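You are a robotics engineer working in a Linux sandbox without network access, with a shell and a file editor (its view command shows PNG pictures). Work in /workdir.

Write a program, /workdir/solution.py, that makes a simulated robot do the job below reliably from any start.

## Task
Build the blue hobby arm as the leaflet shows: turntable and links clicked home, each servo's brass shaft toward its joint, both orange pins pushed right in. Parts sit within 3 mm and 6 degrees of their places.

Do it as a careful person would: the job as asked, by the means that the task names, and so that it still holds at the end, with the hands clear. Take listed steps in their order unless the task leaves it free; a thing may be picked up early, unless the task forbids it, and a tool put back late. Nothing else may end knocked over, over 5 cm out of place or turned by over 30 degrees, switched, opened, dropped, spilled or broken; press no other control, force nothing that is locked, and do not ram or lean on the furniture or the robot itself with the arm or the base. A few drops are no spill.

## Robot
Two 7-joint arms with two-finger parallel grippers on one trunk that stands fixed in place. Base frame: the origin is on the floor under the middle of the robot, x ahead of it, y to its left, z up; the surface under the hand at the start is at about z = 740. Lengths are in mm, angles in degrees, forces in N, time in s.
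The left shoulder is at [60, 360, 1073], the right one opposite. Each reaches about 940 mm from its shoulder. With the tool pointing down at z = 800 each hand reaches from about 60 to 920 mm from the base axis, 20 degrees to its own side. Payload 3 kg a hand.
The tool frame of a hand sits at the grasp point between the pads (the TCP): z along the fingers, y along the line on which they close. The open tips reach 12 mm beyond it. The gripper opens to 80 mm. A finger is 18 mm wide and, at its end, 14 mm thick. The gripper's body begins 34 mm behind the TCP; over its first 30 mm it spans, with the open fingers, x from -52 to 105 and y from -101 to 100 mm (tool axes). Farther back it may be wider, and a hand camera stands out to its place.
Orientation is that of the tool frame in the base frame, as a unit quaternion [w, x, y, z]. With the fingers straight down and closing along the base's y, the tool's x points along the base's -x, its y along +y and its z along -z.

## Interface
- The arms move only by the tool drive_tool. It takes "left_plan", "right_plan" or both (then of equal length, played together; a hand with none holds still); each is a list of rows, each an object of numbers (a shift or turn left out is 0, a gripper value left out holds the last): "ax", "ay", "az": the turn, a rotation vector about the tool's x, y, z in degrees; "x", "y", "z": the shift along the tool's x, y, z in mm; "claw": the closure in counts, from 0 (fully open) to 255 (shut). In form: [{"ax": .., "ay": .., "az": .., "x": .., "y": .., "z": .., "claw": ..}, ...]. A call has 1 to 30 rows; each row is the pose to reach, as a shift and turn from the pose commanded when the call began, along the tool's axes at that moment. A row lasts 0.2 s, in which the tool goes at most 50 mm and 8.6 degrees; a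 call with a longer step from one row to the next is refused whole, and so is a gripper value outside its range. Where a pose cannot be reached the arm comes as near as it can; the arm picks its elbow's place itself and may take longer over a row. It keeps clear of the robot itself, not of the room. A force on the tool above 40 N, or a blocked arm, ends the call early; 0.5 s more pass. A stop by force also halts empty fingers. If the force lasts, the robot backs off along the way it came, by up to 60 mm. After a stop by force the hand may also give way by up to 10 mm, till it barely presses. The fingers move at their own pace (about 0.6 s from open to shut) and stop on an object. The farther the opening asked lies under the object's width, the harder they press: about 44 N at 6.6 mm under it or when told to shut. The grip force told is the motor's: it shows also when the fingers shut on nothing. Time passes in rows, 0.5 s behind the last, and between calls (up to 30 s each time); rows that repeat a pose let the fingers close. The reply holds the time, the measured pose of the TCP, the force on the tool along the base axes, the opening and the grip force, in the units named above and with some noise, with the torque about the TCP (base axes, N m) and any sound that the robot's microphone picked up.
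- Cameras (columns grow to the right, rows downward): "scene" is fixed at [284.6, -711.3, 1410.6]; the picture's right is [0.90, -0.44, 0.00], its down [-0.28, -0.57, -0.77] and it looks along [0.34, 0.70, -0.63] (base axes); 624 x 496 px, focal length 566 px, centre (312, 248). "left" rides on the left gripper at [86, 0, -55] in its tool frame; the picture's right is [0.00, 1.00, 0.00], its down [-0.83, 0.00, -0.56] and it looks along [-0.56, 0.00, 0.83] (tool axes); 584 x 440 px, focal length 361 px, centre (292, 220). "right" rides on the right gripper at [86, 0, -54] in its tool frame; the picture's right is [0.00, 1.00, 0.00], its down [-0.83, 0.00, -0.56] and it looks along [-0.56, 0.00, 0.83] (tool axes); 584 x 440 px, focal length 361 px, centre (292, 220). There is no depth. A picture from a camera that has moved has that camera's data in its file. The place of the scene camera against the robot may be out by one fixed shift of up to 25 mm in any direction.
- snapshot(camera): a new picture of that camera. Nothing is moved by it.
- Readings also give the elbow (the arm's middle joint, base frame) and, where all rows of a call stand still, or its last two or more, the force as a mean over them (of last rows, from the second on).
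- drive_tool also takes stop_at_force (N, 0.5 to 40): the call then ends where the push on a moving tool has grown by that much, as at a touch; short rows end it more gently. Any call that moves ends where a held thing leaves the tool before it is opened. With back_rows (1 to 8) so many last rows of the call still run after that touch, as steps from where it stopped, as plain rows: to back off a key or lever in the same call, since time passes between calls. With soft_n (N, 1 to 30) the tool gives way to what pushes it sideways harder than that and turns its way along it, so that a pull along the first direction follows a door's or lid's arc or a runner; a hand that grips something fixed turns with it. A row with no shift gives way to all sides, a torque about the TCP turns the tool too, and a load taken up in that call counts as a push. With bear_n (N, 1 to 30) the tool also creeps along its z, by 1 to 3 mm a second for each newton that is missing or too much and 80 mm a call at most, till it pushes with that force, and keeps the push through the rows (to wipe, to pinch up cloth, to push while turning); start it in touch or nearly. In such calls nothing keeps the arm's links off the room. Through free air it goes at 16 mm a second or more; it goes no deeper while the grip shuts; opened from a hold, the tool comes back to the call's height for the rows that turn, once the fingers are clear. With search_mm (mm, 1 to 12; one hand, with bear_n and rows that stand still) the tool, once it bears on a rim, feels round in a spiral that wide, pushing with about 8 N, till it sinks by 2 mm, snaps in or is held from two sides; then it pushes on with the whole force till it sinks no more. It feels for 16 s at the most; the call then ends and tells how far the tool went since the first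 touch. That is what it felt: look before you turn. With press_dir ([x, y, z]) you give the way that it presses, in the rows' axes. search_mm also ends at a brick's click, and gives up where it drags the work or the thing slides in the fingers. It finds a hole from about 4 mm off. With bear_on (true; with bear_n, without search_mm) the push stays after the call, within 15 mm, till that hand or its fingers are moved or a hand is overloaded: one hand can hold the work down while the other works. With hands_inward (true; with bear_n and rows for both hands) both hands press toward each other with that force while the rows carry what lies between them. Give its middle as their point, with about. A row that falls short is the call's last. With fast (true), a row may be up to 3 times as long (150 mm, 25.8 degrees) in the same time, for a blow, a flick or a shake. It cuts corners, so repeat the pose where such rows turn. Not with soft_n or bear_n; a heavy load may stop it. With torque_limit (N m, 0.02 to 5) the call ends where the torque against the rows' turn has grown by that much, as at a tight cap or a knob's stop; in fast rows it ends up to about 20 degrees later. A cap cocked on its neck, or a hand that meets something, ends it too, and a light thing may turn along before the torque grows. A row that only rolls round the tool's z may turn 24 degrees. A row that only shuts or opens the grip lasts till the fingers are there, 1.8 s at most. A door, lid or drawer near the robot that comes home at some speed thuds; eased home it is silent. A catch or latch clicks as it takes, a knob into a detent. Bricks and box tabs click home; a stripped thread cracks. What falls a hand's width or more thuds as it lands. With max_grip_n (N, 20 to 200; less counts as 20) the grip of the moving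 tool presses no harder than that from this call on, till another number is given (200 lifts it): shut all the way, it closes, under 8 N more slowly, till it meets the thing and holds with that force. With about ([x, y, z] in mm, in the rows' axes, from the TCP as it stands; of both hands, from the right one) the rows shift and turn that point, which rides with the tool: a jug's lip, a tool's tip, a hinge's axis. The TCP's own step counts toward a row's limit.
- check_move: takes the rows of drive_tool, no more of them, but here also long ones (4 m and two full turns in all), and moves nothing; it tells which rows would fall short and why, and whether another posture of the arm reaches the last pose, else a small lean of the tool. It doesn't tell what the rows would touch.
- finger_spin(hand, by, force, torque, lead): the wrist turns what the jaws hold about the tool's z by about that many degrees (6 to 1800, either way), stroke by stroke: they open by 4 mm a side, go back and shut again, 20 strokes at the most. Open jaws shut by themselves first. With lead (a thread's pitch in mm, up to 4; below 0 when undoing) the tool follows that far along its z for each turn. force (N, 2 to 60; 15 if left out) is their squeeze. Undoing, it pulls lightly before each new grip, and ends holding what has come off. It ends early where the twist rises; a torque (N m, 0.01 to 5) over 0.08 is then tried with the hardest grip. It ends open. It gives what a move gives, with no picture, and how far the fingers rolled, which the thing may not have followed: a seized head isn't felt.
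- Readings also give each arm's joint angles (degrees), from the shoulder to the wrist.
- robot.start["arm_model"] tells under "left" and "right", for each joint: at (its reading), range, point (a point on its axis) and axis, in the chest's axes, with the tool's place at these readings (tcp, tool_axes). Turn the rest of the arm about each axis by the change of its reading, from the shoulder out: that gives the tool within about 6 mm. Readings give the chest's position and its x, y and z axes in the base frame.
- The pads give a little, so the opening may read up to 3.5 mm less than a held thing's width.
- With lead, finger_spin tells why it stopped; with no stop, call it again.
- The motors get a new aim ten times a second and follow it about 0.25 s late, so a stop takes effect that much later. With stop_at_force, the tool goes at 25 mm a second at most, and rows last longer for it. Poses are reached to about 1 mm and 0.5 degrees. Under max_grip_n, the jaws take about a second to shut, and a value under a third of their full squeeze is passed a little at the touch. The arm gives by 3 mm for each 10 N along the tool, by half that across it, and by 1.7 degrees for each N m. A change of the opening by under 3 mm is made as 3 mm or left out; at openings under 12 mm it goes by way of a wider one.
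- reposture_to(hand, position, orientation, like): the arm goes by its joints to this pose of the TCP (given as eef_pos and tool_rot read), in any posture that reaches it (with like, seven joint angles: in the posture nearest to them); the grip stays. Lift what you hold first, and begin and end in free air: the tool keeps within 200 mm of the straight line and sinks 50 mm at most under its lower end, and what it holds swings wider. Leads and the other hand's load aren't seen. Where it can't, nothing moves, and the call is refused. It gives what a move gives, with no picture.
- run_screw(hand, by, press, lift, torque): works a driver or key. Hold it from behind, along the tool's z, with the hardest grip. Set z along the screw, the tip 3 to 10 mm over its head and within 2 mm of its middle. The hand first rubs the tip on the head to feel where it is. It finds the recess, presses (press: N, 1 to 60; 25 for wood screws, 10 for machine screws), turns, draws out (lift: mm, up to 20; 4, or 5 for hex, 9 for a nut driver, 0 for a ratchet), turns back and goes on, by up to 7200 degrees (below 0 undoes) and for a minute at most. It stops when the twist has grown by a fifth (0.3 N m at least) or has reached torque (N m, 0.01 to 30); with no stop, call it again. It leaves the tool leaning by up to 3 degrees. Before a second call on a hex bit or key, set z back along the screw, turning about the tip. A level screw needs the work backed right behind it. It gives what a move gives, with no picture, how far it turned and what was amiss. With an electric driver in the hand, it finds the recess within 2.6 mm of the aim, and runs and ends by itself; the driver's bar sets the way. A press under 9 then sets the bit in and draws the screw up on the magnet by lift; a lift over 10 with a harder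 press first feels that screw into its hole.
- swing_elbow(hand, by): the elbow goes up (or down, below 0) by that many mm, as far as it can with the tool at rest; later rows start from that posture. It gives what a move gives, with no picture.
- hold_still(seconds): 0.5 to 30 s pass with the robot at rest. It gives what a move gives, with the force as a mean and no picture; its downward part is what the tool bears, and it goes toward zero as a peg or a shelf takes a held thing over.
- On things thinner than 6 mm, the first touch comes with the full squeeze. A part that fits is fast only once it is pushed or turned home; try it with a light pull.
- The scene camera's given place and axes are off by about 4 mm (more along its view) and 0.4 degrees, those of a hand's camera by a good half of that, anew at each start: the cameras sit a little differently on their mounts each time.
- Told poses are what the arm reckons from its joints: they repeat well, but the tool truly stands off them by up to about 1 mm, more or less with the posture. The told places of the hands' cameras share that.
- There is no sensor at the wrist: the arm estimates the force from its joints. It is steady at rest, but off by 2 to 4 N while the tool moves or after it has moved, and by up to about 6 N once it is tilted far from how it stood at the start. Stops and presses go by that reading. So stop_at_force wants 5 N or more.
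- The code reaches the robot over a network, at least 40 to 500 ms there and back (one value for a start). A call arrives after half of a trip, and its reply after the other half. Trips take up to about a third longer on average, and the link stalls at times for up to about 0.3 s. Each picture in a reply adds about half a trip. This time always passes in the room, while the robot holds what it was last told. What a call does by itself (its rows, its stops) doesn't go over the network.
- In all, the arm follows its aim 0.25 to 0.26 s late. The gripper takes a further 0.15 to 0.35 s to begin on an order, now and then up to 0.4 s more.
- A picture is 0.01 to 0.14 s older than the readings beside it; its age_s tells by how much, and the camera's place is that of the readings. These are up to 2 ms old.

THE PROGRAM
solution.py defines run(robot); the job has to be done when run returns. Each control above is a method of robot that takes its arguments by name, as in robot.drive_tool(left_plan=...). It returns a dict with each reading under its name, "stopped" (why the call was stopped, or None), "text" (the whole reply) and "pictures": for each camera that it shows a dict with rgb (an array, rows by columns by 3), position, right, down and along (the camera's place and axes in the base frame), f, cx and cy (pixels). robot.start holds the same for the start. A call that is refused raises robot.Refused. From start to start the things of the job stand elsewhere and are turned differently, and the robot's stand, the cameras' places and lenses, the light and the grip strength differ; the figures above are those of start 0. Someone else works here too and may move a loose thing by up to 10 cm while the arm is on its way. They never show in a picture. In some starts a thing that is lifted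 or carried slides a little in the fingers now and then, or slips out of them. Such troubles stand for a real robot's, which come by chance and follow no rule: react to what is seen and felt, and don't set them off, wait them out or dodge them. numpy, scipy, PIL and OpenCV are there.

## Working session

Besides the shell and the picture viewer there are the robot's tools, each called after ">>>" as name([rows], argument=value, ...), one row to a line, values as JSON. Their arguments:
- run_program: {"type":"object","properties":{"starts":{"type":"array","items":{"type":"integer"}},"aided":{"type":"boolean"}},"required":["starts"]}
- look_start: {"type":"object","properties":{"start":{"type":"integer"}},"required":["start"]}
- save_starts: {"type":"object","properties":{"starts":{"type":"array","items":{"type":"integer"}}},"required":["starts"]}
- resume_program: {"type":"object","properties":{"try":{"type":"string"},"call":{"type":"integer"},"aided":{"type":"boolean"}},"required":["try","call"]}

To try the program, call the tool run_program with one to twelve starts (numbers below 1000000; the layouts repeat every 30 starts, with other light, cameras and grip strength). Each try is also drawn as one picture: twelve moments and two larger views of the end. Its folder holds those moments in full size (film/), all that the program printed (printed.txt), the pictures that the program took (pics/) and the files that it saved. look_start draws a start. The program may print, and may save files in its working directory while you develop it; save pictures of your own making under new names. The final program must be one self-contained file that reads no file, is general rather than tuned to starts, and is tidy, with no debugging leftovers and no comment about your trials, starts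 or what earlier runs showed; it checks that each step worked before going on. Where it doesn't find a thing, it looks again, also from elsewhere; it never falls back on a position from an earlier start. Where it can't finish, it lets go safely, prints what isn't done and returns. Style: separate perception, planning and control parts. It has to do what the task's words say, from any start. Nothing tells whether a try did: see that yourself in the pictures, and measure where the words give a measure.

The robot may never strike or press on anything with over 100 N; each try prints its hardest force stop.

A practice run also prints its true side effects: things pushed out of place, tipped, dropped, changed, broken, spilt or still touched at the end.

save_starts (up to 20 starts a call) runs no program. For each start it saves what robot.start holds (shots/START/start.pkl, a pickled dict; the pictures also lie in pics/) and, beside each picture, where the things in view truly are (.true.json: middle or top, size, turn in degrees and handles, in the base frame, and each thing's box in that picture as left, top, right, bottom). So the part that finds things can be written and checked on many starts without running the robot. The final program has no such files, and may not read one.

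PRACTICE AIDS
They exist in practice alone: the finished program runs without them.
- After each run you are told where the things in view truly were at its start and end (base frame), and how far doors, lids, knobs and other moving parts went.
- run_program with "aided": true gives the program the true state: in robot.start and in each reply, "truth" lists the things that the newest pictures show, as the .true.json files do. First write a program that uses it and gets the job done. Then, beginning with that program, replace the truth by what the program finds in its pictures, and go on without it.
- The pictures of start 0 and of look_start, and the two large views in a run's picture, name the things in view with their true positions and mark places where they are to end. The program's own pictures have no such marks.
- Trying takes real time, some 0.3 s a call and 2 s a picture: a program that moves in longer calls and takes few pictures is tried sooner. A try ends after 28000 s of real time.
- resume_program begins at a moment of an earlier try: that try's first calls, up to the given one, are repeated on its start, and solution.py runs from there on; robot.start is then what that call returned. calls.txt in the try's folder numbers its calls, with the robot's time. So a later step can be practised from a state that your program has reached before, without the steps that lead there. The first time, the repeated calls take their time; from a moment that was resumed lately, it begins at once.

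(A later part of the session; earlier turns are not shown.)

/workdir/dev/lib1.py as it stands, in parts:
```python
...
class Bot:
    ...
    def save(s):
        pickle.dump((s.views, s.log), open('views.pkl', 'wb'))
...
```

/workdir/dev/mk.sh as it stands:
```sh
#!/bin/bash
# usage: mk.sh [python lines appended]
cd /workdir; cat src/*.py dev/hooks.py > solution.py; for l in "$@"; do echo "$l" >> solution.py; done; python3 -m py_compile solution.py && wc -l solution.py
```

>>> run_program(starts=[139,140,141,142,143,144,145,146,147,148])

```text
start 139: the program ran to its end; ended at 2335 s after 1043 calls; force stops 0; side effects: none; picture: runs/049_start139/film.png
truly, at the start (base frame, mm): base motor middle [509.0, 56.0, 755.0], turned -120.0 degrees; ring bearing middle [410.0, 184.0, 745.0], turned -21.0 degrees; large servo middle [754.0, 279.0, 760.0], turned -70.0 degrees; small servo middle [519.0, 120.0, 752.0], turned -22.0 degrees; gripper palm middle [666.0, -230.0, 756.0], turned -171.0 degrees; gripper finger middle [389.0, -100.0, 749.0], turned -128.0 degrees; gripper finger middle [666.0, 129.0, 750.0], turned 107.0 degrees; joint pin middle [623.0, -60.0, 748.0], turned -110.0 degrees; joint pin middle [556.0, -3.0, 748.0], turned -85.0 degrees; turntable middle [541.0, 246.0, 766.0], turned 52.0 degrees; upper arm link middle [756.0, 147.0, 759.0], turned 29.0 degrees; forearm link middle [734.0, -53.0, 753.0], turned 163.0 degrees; screw pack middle [555.0, 545.0, 748.0], turned -98.0 degrees; grease tin middle [675.0, 550.0, 748.0], turned -80.0 degrees; white spares box right front ear middle [519.0, 653.0, 741.0], turned to -0.0 degrees (shut 90.0, open 0.0); finger stand middle [565.0, -155.0, 747.0], turned -90.0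 degrees
truly, at the end (base frame, mm): large servo middle [638.0, 115.0, 796.0], turned -90.0 degrees; small servo middle [632.0, 87.0, 887.0], turned -90.0 degrees; gripper palm middle [604.0, -6.0, 908.0], turned -90.0 degrees; gripper finger middle [626.0, -32.0, 914.0], turned -90.0 degrees; gripper finger middle [582.0, -32.0, 914.0], turned -91.0 degrees; joint pin middle [595.0, 87.0, 894.0], turned -88.0 degrees; joint pin middle [595.0, 115.0, 806.0], turned -90.0 degrees; turntable middle [620.0, 115.0, 796.0], turned -90.0 degrees; upper arm link middle [619.0, 98.0, 843.0], turned -90.0 degrees; forearm link middle [604.0, 40.0, 884.0], turned -89.0 degrees; grease tin middle [675.0, 550.0, 748.0], turned -80.0 degrees; white spares box right front ear middle [519.0, 653.0, 741.0], turned to -0.0 degrees (shut 90.0, open 0.0); finger stand middle [565.0, -155.0, 747.0], turned -90.0 degrees; white spares box right back ear middle [693.0, 653.0, 741.0], turned to 0.0 degrees (shut 90.0, open 0.0); target cup middle [545.0, -310.0, 762.0], turned 90.0 degrees; white spares box front wall middle [519.0, 760.0, 741.0], turned to -0.0 degrees (shut 90.0, open 0.0)
truly, parts that move: white spares box right front ear turns from 90 (shut) to 0 (open) degrees: -0 at the start, -0 to -0 on the way, -0 at the end; white spares box inner wall turns from 90 (shut) to 0 (open) degrees: -0 at the start, -0 to -0 on the way, -0 at the end; white spares box right back ear turns from 90 (shut) to 0 (open) degrees: 0 at the start, 0 to 0 on the way, 0 at the end; white spares box front wall turns from 90 (shut) to 0 (open) degrees: -0 at the start, -0 to -0 on the way, -0 at the end; white spares box right lid wing turns from 90 (shut) to 0 (open) degrees: 0 at the start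, 0 to 0 on the way, 0 at the end; white spares box right side turns from 90 (shut) to 0 (open) degrees: -0 at the start, -0 to -0 on the way, -0 at the end
Trying again: the forearm has slid in the jaws.
The arm is built.

start 140: the program ran to its end; ended at 2051 s after 1032 calls; force stops 0; side effects: none; picture: runs/049_start140/film.png
truly, at the start (base frame, mm): base motor middle [708.0, -124.0, 755.0], turned 67.0 degrees; ring bearing middle [561.0, 25.0, 745.0], turned -84.0 degrees; large servo middle [740.0, 144.0, 760.0], turned 65.0 degrees; small servo middle [677.0, -57.0, 752.0], turned -79.0 degrees; gripper palm middle [866.0, -306.0, 759.0], turned 162.0 degrees; gripper finger middle [622.0, 73.0, 749.0], turned 103.0 degrees; gripper finger middle [632.0, -68.0, 749.0], turned -73.0 degrees; joint pin middle [570.0, -48.0, 748.0], turned -123.0 degrees; joint pin middle [570.0, -104.0, 748.0], turned -68.0 degrees; turntable middle [624.0, 218.0, 766.0], turned 30.0 degrees; upper arm link middle [870.0, -18.0, 759.0], turned 13.0 degrees; forearm link middle [850.0, -156.0, 753.0], turned 171.0 degrees; finger stand middle [665.0, -255.0, 747.0], turned -90.0 degrees; target cup middle [645.0, -410.0, 762.0], turned 90.0 degrees; screw pack middle [655.0, 445.0, 748.0], turned -98.0 degrees; target cup middle [755.0, -410.0, 762.0], turned 90.0 degrees
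truly, at the end (base frame, mm): ring bearing middle [720.0, 15.0, 765.0], turned -107.0 degrees; large servo middle [738.0, 15.0, 796.0], turned -91.0 degrees; small servo middle [731.0, -13.0, 887.0], turned -90.0 degrees; gripper palm middle [704.0, -106.0, 908.0], turned -87.0 degrees; gripper finger middle [728.0, -130.0, 914.0], turned -85.0 degrees; gripper finger middle [683.0, -132.0, 914.0], turned -89.0 degrees; joint pin middle [695.0, 15.0, 806.0], turned -92.0 degrees; joint pin middle [695.0, -13.0, 894.0], turned -91.0 degrees; turntable middle [720.0, 15.0, 796.0], turned -91.0 degrees; upper arm link middle [719.0, -2.0, 843.0], turned -90.0 degrees; forearm link middle [704.0, -60.0, 884.0], turned -90.0 degrees; finger stand middle [665.0, -255.0, 747.0], turned -90.0 degrees; target cup middle [645.0, -410.0, 762.0], turned 90.0 degrees; screw pack middle [655.0, 445.0, 748.0], turned -98.0 degrees; target cup middle [755.0, -410.0, 762.0], turned 90.0 degrees; link stand middle [842.0, -134.0, 753.0], turned -88.0 degrees
truly, parts that move: white spares box right front ear turns from 90 (shut) to 0 (open) degrees: -0 at the start, -0 to -0 on the way, -0 at the end; white spares box right side turns from 90 (shut) to 0 (open) degrees: -0 at the start, -0 to -0 on the way, -0 at the end; white spares box right back ear turns from 90 (shut) to 0 (open) degrees: 0 at the start, 0 to 0 on the way, 0 at the end
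Trying again: the turntable is not where it was.
The arm is built.

start 141: the program ran to its end; ended at 2123 s after 1057 calls; force stops 0; side effects: none; picture: runs/049_start141/film.png
truly, at the start (base frame, mm): base motor middle [740.0, 157.0, 755.0], turned 173.0 degrees; ring bearing middle [539.0, 171.0, 745.0], turned 104.0 degrees; large servo middle [801.0, 175.0, 760.0], turned 28.0 degrees; small servo middle [578.0, 3.0, 752.0], turned 3.0 degrees; gripper palm middle [674.0, -81.0, 756.0], turned 83.0 degrees; gripper finger middle [871.0, -255.0, 749.0], turned 50.0 degrees; gripper finger middle [555.0, 86.0, 749.0], turned 137.0 degrees; joint pin middle [594.0, -80.0, 748.0], turned -96.0 degrees; joint pin middle [691.0, -23.0, 748.0], turned -63.0 degrees; turntable middle [703.0, 250.0, 766.0], turned -84.0 degrees; upper arm link middle [818.0, 64.0, 767.0], turned -49.0 degrees; forearm link middle [796.0, -30.0, 753.0], turned 153.0 degrees; finger stand middle [615.0, -205.0, 747.0], turned -90.0 degrees; screw pack middle [605.0, 495.0, 748.0], turned -98.0 degrees; target cup middle [595.0, -360.0, 762.0], turned 90.0 degrees; grease tin middle [725.0, 500.0, 748.0], turned -80.0 degrees
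truly, at the end (base frame, mm): large servo middle [688.0, 65.0, 796.0], turned -90.0 degrees; small servo middle [682.0, 36.0, 887.0], turned -90.0 degrees; gripper palm middle [653.0, -56.0, 908.0], turned -90.0 degrees; gripper finger middle [632.0, -82.0, 914.0], turned -89.0 degrees; gripper finger middle [676.0, -81.0, 914.0], turned -89.0 degrees; joint pin middle [645.0, 65.0, 806.0], turned -92.0 degrees; joint pin middle [645.0, 37.0, 894.0], turned -89.0 degrees; turntable middle [670.0, 65.0, 796.0], turned -90.0 degrees; upper arm link middle [669.0, 48.0, 843.0], turned -90.0 degrees; forearm link middle [654.0, -10.0, 884.0], turned -90.0 degrees; finger stand middle [615.0, -205.0, 747.0], turned -90.0 degrees; target cup middle [595.0, -360.0, 762.0], turned 90.0 degrees; link stand middle [785.0, -85.0, 753.0], turned -90.0 degrees; target cup middle [705.0, -360.0, 762.0], turned 90.0 degrees; target cup middle [595.0, -440.0, 762.0], turned 90.0 degrees; target cup middle [705.0, -440.0, 762.0], turned 90.0 degrees
truly, parts that move: white spares box inner wall turns from 90 (shut) to 0 (open) degrees: -0 at the start, -0 to -0 on the way, -0 at the end; white spares box right side turns from 90 (shut) to 0 (open) degrees: -0 at the start, -0 to -0 on the way, -0 at the end; white spares box right front ear turns from 90 (shut) to 0 (open) degrees: -0 at the start, -0 to -0 on the way, -0 at the end; white spares box right back ear turns from 90 (shut) to 0 (open) degrees: 0 at the start, 0 to 0 on the way, 0 at the end
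The arm is built.

start 142: the program ran to its end; ended at 2046 s after 1012 calls; force stops 0; side effects: none; picture: runs/049_start142/film.png
truly, at the start (base frame, mm): base motor middle [486.0, -77.0, 755.0], turned -107.0 degrees; ring bearing middle [435.0, 40.0, 745.0], turned -1.0 degrees; large servo middle [713.0, 107.0, 760.0], turned -151.0 degrees; small servo middle [638.0, -79.0, 752.0], turned 162.0 degrees; gripper palm middle [661.0, -239.0, 756.0], turned -123.0 degrees; gripper finger middle [803.0, -342.0, 749.0], turned 154.0 degrees; gripper finger middle [346.0, -129.0, 749.0], turned 45.0 degrees; joint pin middle [662.0, -144.0, 748.0], turned -127.0 degrees; joint pin middle [559.0, -176.0, 748.0], turned -119.0 degrees; turntable middle [585.0, 142.0, 766.0], turned -67.0 degrees; upper arm link middle [736.0, 7.0, 759.0], turned 48.0 degrees; forearm link middle [744.0, -110.0, 753.0], turned -89.0 degrees; finger stand middle [565.0, -255.0, 747.0], turned -90.0 degrees; target cup middle [545.0, -410.0, 762.0], turned 90.0 degrees; target cup middle [655.0, -410.0, 762.0], turned 90.0 degrees; target cup middle [545.0, -490.0, 762.0], turned 90.0 degrees
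truly, at the end (base frame, mm): large servo middle [638.0, 15.0, 796.0], turned -90.0 degrees; small servo middle [632.0, -13.0, 887.0], turned -90.0 degrees; gripper palm middle [604.0, -106.0, 908.0], turned -88.0 degrees; gripper finger middle [582.0, -132.0, 914.0], turned -90.0 degrees; gripper finger middle [627.0, -131.0, 914.0], turned -88.0 degrees; joint pin middle [595.0, -13.0, 894.0], turned -88.0 degrees; joint pin middle [595.0, 15.0, 806.0], turned -91.0 degrees; turntable middle [620.0, 15.0, 796.0], turned -90.0 degrees; upper arm link middle [619.0, -2.0, 843.0], turned -90.0 degrees; forearm link middle [604.0, -60.0, 884.0], turned -90.0 degrees; finger stand middle [565.0, -255.0, 747.0], turned -90.0 degrees; target cup middle [545.0, -410.0, 762.0], turned 90.0 degrees; target cup middle [655.0, -410.0, 762.0], turned 90.0 degrees; target cup middle [545.0, -490.0, 762.0], turned 90.0 degrees; target cup middle [655.0, -490.0, 762.0], turned 90.0 degrees; link stand middle [755.0, -139.0, 753.0], turned -87.0 degrees
truly, parts that move: white spares box right front ear turns from 90 (shut) to 0 (open) degrees: -0 at the start, -0 to -0 on the way, -0 at the end; white spares box inner wall turns from 90 (shut) to 0 (open) degrees: -0 at the start, -0 to -0 on the way, -0 at the end; white spares box right side turns from 90 (shut) to 0 (open) degrees: -0 at the start, -0 to -0 on the way, -0 at the end; white spares box right back ear turns from 90 (shut) to 0 (open) degrees: 0 at the start, 0 to 0 on the way, 0 at the end; white spares box wall top turns from 90 (shut) to 0 (open) degrees: -0 at the start, -0 to -0 on the way, -0 at the end; white spares box front wall turns from 90 (shut) to 0 (open) degrees: -0 at the start, -0 to -0 on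 the way, -0 at the end; white spares box right lid wing turns from 90 (shut) to 0 (open) degrees: 0 at the start, 0 to 0 on the way, 0 at the end
Trying again: the forearm has slid in the jaws.
The arm is built.

start 143: the program ran to its end; ended at 1974 s after 988 calls; force stops 0; side effects: none; picture: runs/049_start143/film.png
truly, at the start (base frame, mm): base motor middle [655.0, -133.0, 755.0], turned -8.0 degrees; ring bearing middle [584.0, 81.0, 745.0], turned 60.0 degrees; large servo middle [825.0, 34.0, 760.0], turned 88.0 degrees; small servo middle [608.0, -105.0, 752.0], turned 136.0 degrees; gripper palm middle [876.0, -343.0, 756.0], turned 48.0 degrees; gripper finger middle [359.0, -191.0, 749.0], turned 113.0 degrees; gripper finger middle [489.0, -19.0, 749.0], turned 164.0 degrees; joint pin middle [548.0, -104.0, 748.0], turned -76.0 degrees; joint pin middle [652.0, -222.0, 748.0], turned -59.0 degrees; turntable middle [755.0, 133.0, 766.0], turned 13.0 degrees; upper arm link middle [830.0, -42.0, 756.0], turned 48.0 degrees; forearm link middle [752.0, -182.0, 752.0], turned 155.0 degrees; finger stand middle [615.0, -305.0, 747.0], turned -90.0 degrees; target cup middle [595.0, -460.0, 762.0], turned 90.0 degrees; target cup middle [705.0, -460.0, 762.0], turned 90.0 degrees; link stand middle [785.0, -185.0, 753.0], turned -90.0 degrees
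truly, at the end (base frame, mm): large servo middle [688.0, -35.0, 796.0], turned -90.0 degrees; small servo middle [682.0, -63.0, 887.0], turned -90.0 degrees; gripper palm middle [654.0, -156.0, 908.0], turned -89.0 degrees; gripper finger middle [632.0, -182.0, 914.0], turned -90.0 degrees; gripper finger middle [677.0, -181.0, 914.0], turned -89.0 degrees; joint pin middle [645.0, -34.0, 806.0], turned -96.0 degrees; joint pin middle [645.0, -63.0, 894.0], turned -88.0 degrees; turntable middle [670.0, -35.0, 796.0], turned -90.0 degrees; upper arm link middle [669.0, -52.0, 843.0], turned -90.0 degrees; forearm link middle [654.0, -110.0, 884.0], turned -90.0 degrees; finger stand middle [615.0, -305.0, 747.0], turned -90.0 degrees; target cup middle [595.0, -460.0, 762.0], turned 90.0 degrees; target cup middle [705.0, -460.0, 762.0], turned 90.0 degrees; link stand middle [785.0, -185.0, 753.0], turned -90.0 degrees; target cup middle [595.0, -540.0, 762.0], turned 90.0 degrees; target cup middle [705.0, -540.0, 762.0], turned 90.0 degrees
truly, parts that move: white spares box right front ear turns from 90 (shut) to 0 (open) degrees: -0 at the start, -0 to -0 on the way, -0 at the end; white spares box right side turns from 90 (shut) to 0 (open) degrees: -0 at the start, -0 to -0 on the way, -0 at the end; white spares box inner wall turns from 90 (shut) to 0 (open) degrees: -0 at the start, -0 to -0 on the way, -0 at the end; white spares box right back ear turns from 90 (shut) to 0 (open) degrees: 0 at the start, 0 to 0 on the way, 0 at the end; white spares box back wall turns from 90 (shut) to 0 (open) degrees: -0 at the start, -0 to -0 on the way, -0 at the end; white spares box right lid wing turns from 90 (shut) to 0 (open) degrees: 0 at the start, 0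 to 0 on the way, 0 at the end; white spares box wall top turns from 90 (shut) to 0 (open) degrees: -0 at the start, -0 to -0 on the way, -0 at the end
Trying again: the small servo lies otherwise than it seemed.
The arm is built.

start 144: the program ran to its end; ended at 2401 s after 1019 calls; force stops 0; side effects: none; picture: runs/049_start144/film.png
truly, at the start (base frame, mm): base motor middle [587.0, 127.0, 755.0], turned -85.0 degrees; ring bearing middle [368.0, 103.0, 745.0], turned -21.0 degrees; large servo middle [558.0, 61.0, 760.0], turned -74.0 degrees; small servo middle [428.0, -41.0, 752.0], turned 13.0 degrees; gripper palm middle [824.0, -339.0, 756.0], turned -103.0 degrees; gripper finger middle [483.0, -70.0, 749.0], turned 177.0 degrees; gripper finger middle [515.0, -8.0, 749.0], turned 113.0 degrees; joint pin middle [536.0, -157.0, 748.0], turned -78.0 degrees; joint pin middle [475.0, -183.0, 748.0], turned -76.0 degrees; turntable middle [696.0, 101.0, 766.0], turned -88.0 degrees; upper arm link middle [779.0, -47.0, 756.0], turned 41.0 degrees; forearm link middle [656.0, -230.0, 748.0], turned 101.0 degrees; finger stand middle [565.0, -305.0, 747.0], turned -90.0 degrees; screw pack middle [555.0, 395.0, 748.0], turned -98.0 degrees; grease tin middle [675.0, 400.0, 748.0], turned -80.0 degrees; link stand middle [735.0, -185.0, 753.0], turned -90.0 degrees
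truly, at the end (base frame, mm): large servo middle [638.0, -35.0, 796.0], turned -91.0 degrees; small servo middle [632.0, -63.0, 887.0], turned -90.0 degrees; gripper palm middle [604.0, -156.0, 908.0], turned -90.0 degrees; gripper finger middle [626.0, -181.0, 914.0], turned -89.0 degrees; gripper finger middle [582.0, -182.0, 914.0], turned -89.0 degrees; joint pin middle [595.0, -35.0, 806.0], turned -93.0 degrees; joint pin middle [594.0, -63.0, 894.0], turned -90.0 degrees; turntable middle [620.0, -35.0, 796.0], turned -91.0 degrees; upper arm link middle [619.0, -52.0, 843.0], turned -90.0 degrees; forearm link middle [604.0, -110.0, 884.0], turned -90.0 degrees; finger stand middle [565.0, -305.0, 747.0], turned -90.0 degrees; grease tin middle [675.0, 400.0, 748.0], turned -80.0 degrees; link stand middle [735.0, -185.0, 753.0], turned -90.0 degrees; target cup middle [545.0, -460.0, 762.0], turned 90.0 degrees; white spares box right side middle [606.0, 503.0, 741.0], turned to -0.0 degrees (shut 90.0, open 0.0); white spares box right front ear middle [519.0, 503.0, 741.0], turned to -0.0 degrees (shut 90.0, open 0.0)
truly, parts that move: white spares box inner wall turns from 90 (shut) to 0 (open) degrees: -0 at the start, -0 to -0 on the way, -0 at the end; white spares box wall top turns from 90 (shut) to 0 (open) degrees: -0 at the start, -0 to -0 on the way, -0 at the end; white spares box front wall turns from 90 (shut) to 0 (open) degrees: -0 at the start, -0 to -0 on the way, -0 at the end; white spares box right front ear turns from 90 (shut) to 0 (open) degrees: -0 at the start, -0 to -0 on the way, -0 at the end; white spares box right side turns from 90 (shut) to 0 (open) degrees: -0 at the start, -0 to -0 on the way, -0 at the end; white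 spares box right back ear turns from 90 (shut) to 0 (open) degrees: 0 at the start, 0 to 0 on the way, 0 at the end
Trying again: the large servo slipped out.
Trying again: the turntable has slid in the jaws.
Trying again: the upper arm is not where it was.
Trying again: the small servo lies otherwise than it seemed.
The arm is built.

start 145: the program ran to its end; ended at 2173 s after 1139 calls; force stops 0; side effects: none; picture: runs/049_start145/film.png
truly, at the start (base frame, mm): base motor middle [447.0, -136.0, 755.0], turned 140.0 degrees; ring bearing middle [483.0, 111.0, 745.0], turned 131.0 degrees; large servo middle [716.0, 46.0, 760.0], turned -57.0 degrees; small servo middle [510.0, 37.0, 752.0], turned -64.0 degrees; gripper palm middle [614.0, -132.0, 756.0], turned 140.0 degrees; gripper finger middle [493.0, -335.0, 749.0], turned -70.0 degrees; gripper finger middle [487.0, -22.0, 749.0], turned 63.0 degrees; joint pin middle [535.0, -113.0, 748.0], turned -103.0 degrees; joint pin middle [535.0, -192.0, 748.0], turned -93.0 degrees; turntable middle [646.0, 182.0, 766.0], turned -61.0 degrees; upper arm link middle [757.0, -50.0, 812.0], turned -87.0 degrees; forearm link middle [749.0, -182.0, 764.0], turned -87.0 degrees; finger stand middle [565.0, -255.0, 747.0], turned -90.0 degrees; link stand middle [748.0, -165.0, 753.0], turned -87.0 degrees; target cup middle [545.0, -410.0, 762.0], turned 90.0 degrees; target cup middle [655.0, -410.0, 762.0], turned 90.0 degrees
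truly, at the end (base frame, mm): large servo middle [638.0, 15.0, 796.0], turned -90.0 degrees; small servo middle [632.0, -13.0, 887.0], turned -90.0 degrees; gripper palm middle [605.0, -106.0, 908.0], turned -88.0 degrees; gripper finger middle [583.0, -132.0, 914.0], turned -90.0 degrees; gripper finger middle [627.0, -131.0, 914.0], turned -88.0 degrees; joint pin middle [595.0, 15.0, 806.0], turned -91.0 degrees; joint pin middle [595.0, -13.0, 894.0], turned -89.0 degrees; turntable middle [620.0, 15.0, 796.0], turned -90.0 degrees; upper arm link middle [619.0, -2.0, 843.0], turned -90.0 degrees; forearm link middle [604.0, -60.0, 884.0], turned -90.0 degrees; finger stand middle [565.0, -255.0, 747.0], turned -90.0 degrees; link stand middle [748.0, -165.0, 753.0], turned -87.0 degrees; target cup middle [545.0, -410.0, 762.0], turned 90.0 degrees; target cup middle [655.0, -410.0, 762.0], turned 90.0 degrees; target cup middle [655.0, -490.0, 762.0], turned 90.0 degrees; hobby arm leaflet middle [922.0, -61.0, 873.0], turned -91.0 degrees
truly, parts that move: white spares box inner wall turns from 90 (shut) to 0 (open) degrees: -0 at the start, -0 to -0 on the way, -0 at the end; white spares box right front ear turns from 90 (shut) to 0 (open) degrees: -0 at the start, -0 to -0 on the way, -0 at the end; white spares box front wall turns from 90 (shut) to 0 (open) degrees: -0 at the start, -0 to -0 on the way, -0 at the end; white spares box right back ear turns from 90 (shut) to 0 (open) degrees: 0 at the start, 0 to 0 on the way, 0 at the end; white spares box right lid wing turns from 90 (shut) to 0 (open) degrees: 0 at the start, 0 to 0 on the way, 0 at the end; white spares box right side turns from 90 (shut) to 0 (open) degrees: -0 at the start, -0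 to -0 on the way, -0 at the end; white spares box wall top turns from 90 (shut) to 0 (open) degrees: -0 at the start, -0 to -0 on the way, -0 at the end
Trying again: the gripper finger slipped out.
Trying again: the base motor slipped out.
Trying again: the turntable is not where it was.
Trying again: the left arm stopped: stopped (left hand): the held thing left the tool; the commanded pose is now the measured one.
Trying again: the large servo slipped out.
Trying again: the right arm stopped: stopped (right hand): the held thing left the tool; the commanded pose is now the measured one.
Trying again: the large servo slipped out.
The arm is built.

start 146: the program ran to its end; ended at 1920 s after 1010 calls; force stops 0; side effects: none; picture: runs/049_start146/film.png
truly, at the start (base frame, mm): base motor middle [772.0, 183.0, 755.0], turned -163.0 degrees; ring bearing middle [511.0, 154.0, 745.0], turned 169.0 degrees; large servo middle [669.0, 110.0, 760.0], turned 5.0 degrees; small servo middle [422.0, 12.0, 752.0], turned 146.0 degrees; gripper palm middle [646.0, -97.0, 756.0], turned 8.0 degrees; gripper finger middle [611.0, -331.0, 749.0], turned 32.0 degrees; gripper finger middle [466.0, -154.0, 749.0], turned -87.0 degrees; joint pin middle [495.0, -24.0, 748.0], turned -124.0 degrees; joint pin middle [563.0, -109.0, 748.0], turned -91.0 degrees; turntable middle [617.0, 199.0, 766.0], turned 89.0 degrees; upper arm link middle [720.0, -8.0, 772.0], turned -33.0 degrees; forearm link middle [727.0, -189.0, 753.0], turned -6.0 degrees; finger stand middle [565.0, -255.0, 747.0], turned -90.0 degrees; link stand middle [735.0, -135.0, 753.0], turned -90.0 degrees; screw pack middle [555.0, 445.0, 748.0], turned -98.0 degrees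; target cup middle [655.0, -410.0, 762.0], turned 90.0 degrees
truly, at the end (base frame, mm): large servo middle [638.0, 15.0, 796.0], turned -90.0 degrees; small servo middle [632.0, -12.0, 887.0], turned -90.0 degrees; gripper palm middle [604.0, -106.0, 908.0], turned -90.0 degrees; gripper finger middle [582.0, -131.0, 914.0], turned -91.0 degrees; gripper finger middle [626.0, -131.0, 914.0], turned -92.0 degrees; joint pin middle [595.0, 15.0, 806.0], turned -92.0 degrees; joint pin middle [595.0, -13.0, 894.0], turned -89.0 degrees; turntable middle [620.0, 15.0, 796.0], turned -90.0 degrees; upper arm link middle [619.0, -2.0, 843.0], turned -90.0 degrees; forearm link middle [604.0, -60.0, 884.0], turned -90.0 degrees; finger stand middle [565.0, -255.0, 747.0], turned -90.0 degrees; link stand middle [735.0, -135.0, 753.0], turned -90.0 degrees; screw pack middle [555.0, 445.0, 748.0], turned -98.0 degrees; target cup middle [655.0, -410.0, 762.0], turned 90.0 degrees; target cup middle [545.0, -410.0, 762.0], turned 90.0 degrees; hobby arm leaflet middle [918.0, -16.0, 873.0], turned -93.0 degrees
truly, parts that move: white spares box inner wall turns from 90 (shut) to 0 (open) degrees: -0 at the start, -0 to -0 on the way, -0 at the end; white spares box wall top turns from 90 (shut) to 0 (open) degrees: -0 at the start, -0 to -0 on the way, -0 at the end; white spares box right front ear turns from 90 (shut) to 0 (open) degrees: -0 at the start, -0 to -0 on the way, -0 at the end; white spares box right side turns from 90 (shut) to 0 (open) degrees: -0 at the start, -0 to -0 on the way, -0 at the end; white spares box front wall turns from 90 (shut) to 0 (open) degrees: -0 at the start, -0 to -0 on the way, -0 at the end; white spares box right back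 ear turns from 90 (shut) to 0 (open) degrees: 0 at the start, 0 to 0 on the way, 0 at the end
Trying again: the small servo lies otherwise than it seemed.
The arm is built.

start 147: the program ran to its end; ended at 3650 s after 1564 calls; force stops 0; side effects: none; picture: runs/049_start147/film.png
truly, at the start (base frame, mm): base motor middle [615.0, 213.0, 755.0], turned -37.0 degrees; ring bearing middle [492.0, 87.0, 745.0], turned -75.0 degrees; large servo middle [720.0, 138.0, 760.0], turned -3.0 degrees; small servo middle [528.0, -19.0, 752.0], turned -122.0 degrees; gripper palm middle [663.0, -329.0, 756.0], turned -68.0 degrees; gripper finger middle [474.0, -271.0, 749.0], turned 104.0 degrees; gripper finger middle [787.0, -229.0, 749.0], turned -91.0 degrees; joint pin middle [556.0, -59.0, 748.0], turned -92.0 degrees; joint pin middle [594.0, -175.0, 748.0], turned -70.0 degrees; turntable middle [516.0, 203.0, 766.0], turned 113.0 degrees; upper arm link middle [741.0, -23.0, 760.0], turned 160.0 degrees; forearm link middle [661.0, -198.0, 748.0], turned 85.0 degrees; finger stand middle [565.0, -255.0, 747.0], turned -90.0 degrees; screw pack middle [555.0, 445.0, 748.0], turned -98.0 degrees; link stand middle [735.0, -135.0, 753.0], turned -90.0 degrees; target cup middle [545.0, -410.0, 762.0], turned 90.0 degrees
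truly, at the end (base frame, mm): base motor middle [620.0, 15.0, 760.0], turned -25.0 degrees; ring bearing middle [620.0, 16.0, 765.0], turned -95.0 degrees; large servo middle [643.0, -45.0, 785.0], turned -103.0 degrees; small servo middle [642.0, -133.0, 821.0], turned -103.0 degrees; gripper palm middle [608.0, -206.0, 765.0], turned -91.0 degrees; gripper finger middle [474.0, -271.0, 749.0], turned 104.0 degrees; gripper finger middle [631.0, -232.0, 758.0], turned -90.0 degrees; joint pin middle [600.0, -50.0, 797.0], turned -91.0 degrees; joint pin middle [602.0, -136.0, 829.0], turned -92.0 degrees; turntable middle [626.0, -42.0, 789.0], turned -98.0 degrees; upper arm link middle [627.0, -89.0, 804.0], turned -98.0 degrees; forearm link middle [610.0, -157.0, 785.0], turned -98.0 degrees; finger stand middle [565.0, -255.0, 747.0], turned -90.0 degrees; screw pack middle [555.0, 445.0, 748.0], turned -98.0 degrees; link stand middle [735.0, -135.0, 753.0], turned -90.0 degrees; target cup middle [545.0, -410.0, 762.0], turned 90.0 degrees
truly, parts that move: white spares box right front ear turns from 90 (shut) to 0 (open) degrees: -0 at the start, -0 to -0 on the way, -0 at the end; white spares box right back ear turns from 90 (shut) to 0 (open) degrees: 0 at the start, 0 to 0 on the way, 0 at the end; white spares box inner wall turns from 90 (shut) to 0 (open) degrees: -0 at the start, -0 to -0 on the way, -0 at the end; white spares box right side turns from 90 (shut) to 0 (open) degrees: -0 at the start, -0 to -0 on the way, -0 at the end; white spares box front wall turns from 90 (shut) to 0 (open) degrees: -0 at the start, -0 to -0 on the way, -0 at the end; white spares box wall top turns from 90 (shut) to 0 (open) degrees: -0 at the start, -0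 to -0 on the way, -0 at the end; white spares box right lid wing turns from 90 (shut) to 0 (open) degrees: 0 at the start, 0 to 0 on the way, 0 at the end
Trying again: the gripper finger is not in its seat.
Trying again: the large servo is not in its seat.
Trying again: the large servo is not where it was.
Trying again: the large servo is nowhere to be seen.
Trying again: the large servo is nowhere to be seen.
Trying again: the large servo is not where it was.
Trying again: the large servo is not where it was.
Trying again: the large servo is nowhere to be seen.
Trying again: the large servo is nowhere to be seen.
Trying again: the large servo is nowhere to be seen.
Trying again: the large servo is nowhere to be seen.
Trying again: the large servo is nowhere to be seen.
Trying again: the large servo is not where it was.
Trying again: the large servo is nowhere to be seen.
Trying again: the large servo is nowhere to be seen.
Trying again: the large servo is nowhere to be seen.
Trying again: the large servo is not where it was.
Trying again: the large servo is nowhere to be seen.
Trying again: the large servo is not where it was.
Not done: the large servo could not be fitted. Still to be fitted: large servo, gripper finger, gripper finger.

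start 148: the program ran to its end; ended at 2035 s after 1025 calls; force stops 0; side effects: none; picture: runs/049_start148/film.png
truly, at the start (base frame, mm): base motor middle [517.0, 64.0, 755.0], turned 88.0 degrees; ring bearing middle [541.0, 242.0, 745.0], turned -118.0 degrees; large servo middle [747.0, 162.0, 760.0], turned -45.0 degrees; small servo middle [516.0, 19.0, 752.0], turned 75.0 degrees; gripper palm middle [631.0, -109.0, 756.0], turned 61.0 degrees; gripper finger middle [526.0, 147.0, 749.0], turned 33.0 degrees; gripper finger middle [484.0, -219.0, 749.0], turned -74.0 degrees; joint pin middle [424.0, 57.0, 748.0], turned -88.0 degrees; joint pin middle [543.0, -67.0, 748.0], turned -56.0 degrees; turntable middle [663.0, 281.0, 766.0], turned 9.0 degrees; upper arm link middle [671.0, 91.0, 762.0], turned 103.0 degrees; forearm link middle [683.0, -30.0, 752.0], turned 36.0 degrees; finger stand middle [565.0, -205.0, 747.0], turned -90.0 degrees; target cup middle [545.0, -360.0, 762.0], turned 90.0 degrees; target cup middle [655.0, -360.0, 762.0], turned 90.0 degrees; target cup middle [545.0, -440.0, 762.0], turned 90.0 degrees
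truly, at the end (base frame, mm): large servo middle [638.0, 65.0, 796.0], turned -90.0 degrees; small servo middle [632.0, 37.0, 887.0], turned -90.0 degrees; gripper palm middle [603.0, -56.0, 908.0], turned -90.0 degrees; gripper finger middle [582.0, -81.0, 914.0], turned -89.0 degrees; gripper finger middle [626.0, -81.0, 914.0], turned -89.0 degrees; joint pin middle [595.0, 37.0, 894.0], turned -90.0 degrees; joint pin middle [595.0, 65.0, 806.0], turned -91.0 degrees; turntable middle [620.0, 65.0, 796.0], turned -90.0 degrees; upper arm link middle [619.0, 48.0, 843.0], turned -90.0 degrees; forearm link middle [604.0, -10.0, 884.0], turned -90.0 degrees; finger stand middle [565.0, -205.0, 747.0], turned -90.0 degrees; target cup middle [545.0, -360.0, 762.0], turned 90.0 degrees; target cup middle [655.0, -360.0, 762.0], turned 90.0 degrees; target cup middle [545.0, -440.0, 762.0], turned 90.0 degrees; target cup middle [655.0, -440.0, 762.0], turned 90.0 degrees; link stand middle [735.0, -85.0, 753.0], turned -90.0 degrees
truly, parts that move: white spares box inner wall turns from 90 (shut) to 0 (open) degrees: -0 at the start, -0 to -0 on the way, -0 at the end; white spares box right front ear turns from 90 (shut) to 0 (open) degrees: -0 at the start, -0 to -0 on the way, -0 at the end; white spares box wall top turns from 90 (shut) to 0 (open) degrees: -0 at the start, -0 to -0 on the way, -0 at the end; white spares box right side turns from 90 (shut) to 0 (open) degrees: -0 at the start, -0 to -0 on the way, -0 at the end; white spares box right back ear turns from 90 (shut) to 0 (open) degrees: 0 at the start, 0 to 0 on the way, 0 at the end; white spares box right lid wing turns from 90 (shut) to 0 (open) degrees: 0 at the start, 0 to 0 on the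 way, 0 at the end
The arm is built.
```

View /workdir/runs/049_start147/film.png

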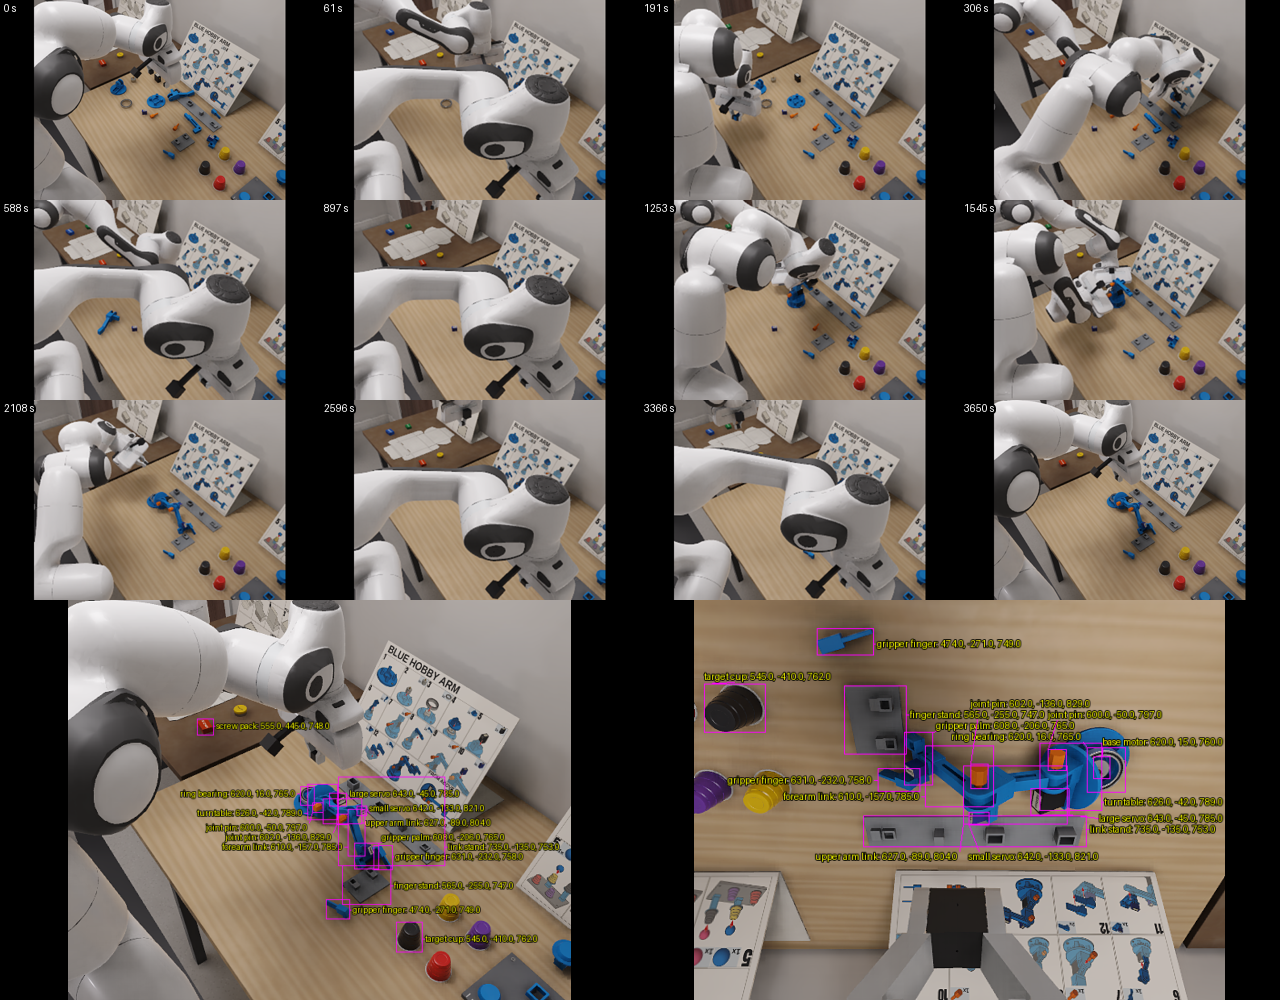

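```bash
cd /workdir; ls runs/049_start147/pics | grep png | sort -n | tr '\n' ' ' | sed 's/.png//g; s/_right/r/g; s/_left/l/g' | cut -c400-1000; echo; awk '$1>=840 && $1<=990 {printf "%s:%s%s ", $1, substr($4,1,1), ($4=="snapshot"?"@"$2:"")}' runs/049_start147/calls.txt
```

```text
 512l 516l 524r 548l 552l 557r 559r 565l 577r 580l 581r 593r 594l 654r 657r 660r 685r 687r 691r 694r 699r 708r 709l 746r 748r 753r 778r 781r 785r 788r 792r 802r 803l 844r 846r 849r 851r 855r 864r 865l 899r 901r 903r 905r 908r 916r 917l 951r 977r 998r 1028r 1030r 1032r 1034r 1039r 1057r 1074r 1100l 1103l 1106l 1109l 1112l 1115l 1117l 1119l 1121l 1123l 1125l 1127l 1129l 1131l 1134l 1138r 1140r 1142r 1144r 1146r 1148r 1151r 1154r 1157l 1159l 1161l 1163l 1165l 1167l 1169l 1171l 1174l 1178r 1180r 1182r 1184r 1186r 1188r 1190r 1193r 1197l 1199l 1201l 1206r 1209r 1211r 1213r 1216r 1219r 1223r 1227r 12

840:r 841:s@1836.3 842:r 843:s@1842.2 844:d 845:r 846:s@1847.8 847:d 848:d 849:d 850:d 851:r 852:r 853:r 854:s@1868.6 855:s@1869.2 856:d 857:r 858:r 859:d 860:d 861:d 862:d 863:d 864:d 865:d 866:d 867:d 868:d 869:d 870:d 871:d 872:d 873:d 874:d 875:d 876:d 877:d 878:d 879:d 880:d 881:d 882:d 883:r 884:r 885:d 886:r 887:r 888:s@1943.5 889:d 890:d 891:d 892:d 893:d 894:d 895:d 896:d 897:d 898:d 899:d 900:d 901:d 902:d 903:d 904:d 905:d 906:d 907:d 908:d 909:d 910:d 911:d 912:r 913:r 914:s@1987.7 915:d 916:d 917:d 918:d 919:d 920:d 921:d 922:d 923:d 924:d 925:d 926:d 927:d 928:d 929:d 930:d 931:d 932:d 933:r 934:s@2021.9 935:d 936:r 937:r 938:d 939:d 940:d 941:d 942:d 943:d 944:d 945:d 946:d 947:d 948:d 949:d 950:d 951:d 952:d 953:d 954:d 955:d 956:d 957:d 958:d 959:d 960:d 961:r 962:r 963:r 964:s@2078.9 965:r 966:s@2083.9 967:r 968:s@2088.7 969:r 970:s@2094.4 971:d 972:r 973:r 974:s@2109.5 975:d 976:d 977:d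 978:d 979:d 980:d 981:d 982:d 983:d 984:d 985:d 986:d 987:d 988:d 989:r 990:r 
```

```bash
cd /workdir; python3 -c "
from PIL import Image,ImageDraw
fs=['916_right','917_left','951_right','977_right','998_right','1028_right']
m=Image.new('RGB',(584*3,880))
for i,f in enumerate(fs):
    im=Image.open(f'runs/049_start147/pics/{f}.png').convert('RGB').rotate(180); ImageDraw.Draw(im).text((5,5),f,fill='red'); m.paste(im,(584*(i%3),440*(i//3)))
m.save('m.png')"; sed -n 856,860p runs/049_start147/calls.txt; ls runs/049_start147/film
```

```text
856 1874.0 s drive_tool
857 1878.4 s reposture_to
858 1879.7 s reposture_to
859 1882.2 s drive_tool
860 1885.1 s drive_tool
00_0s.png
01_61s.png
02_191s.png
03_306s.png
04_588s.png
05_897s.png
06_1253s.png
07_1545s.png
08_2108s.png
09_2596s.png
10_3366s.png
11_3650s.png
```

View /workdir/m.png

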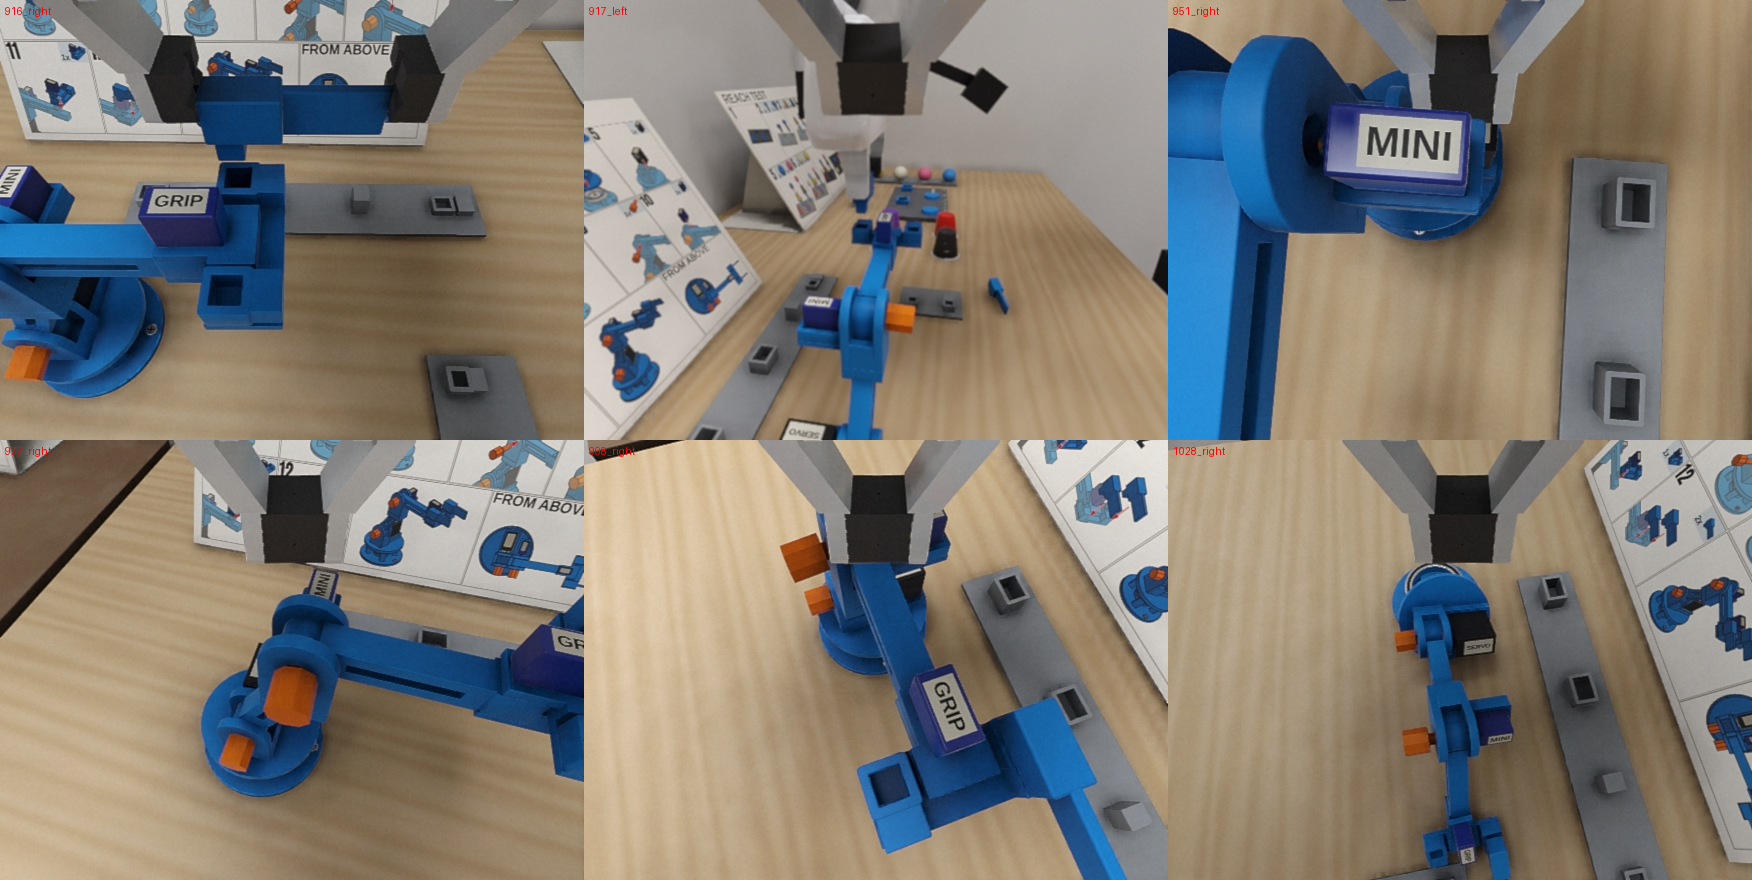

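```bash
cd /workdir; cp -r src /tmp/src_049; dev/mk.sh "MAX_TROUBLES=3"
```

```text
2939 solution.py
```

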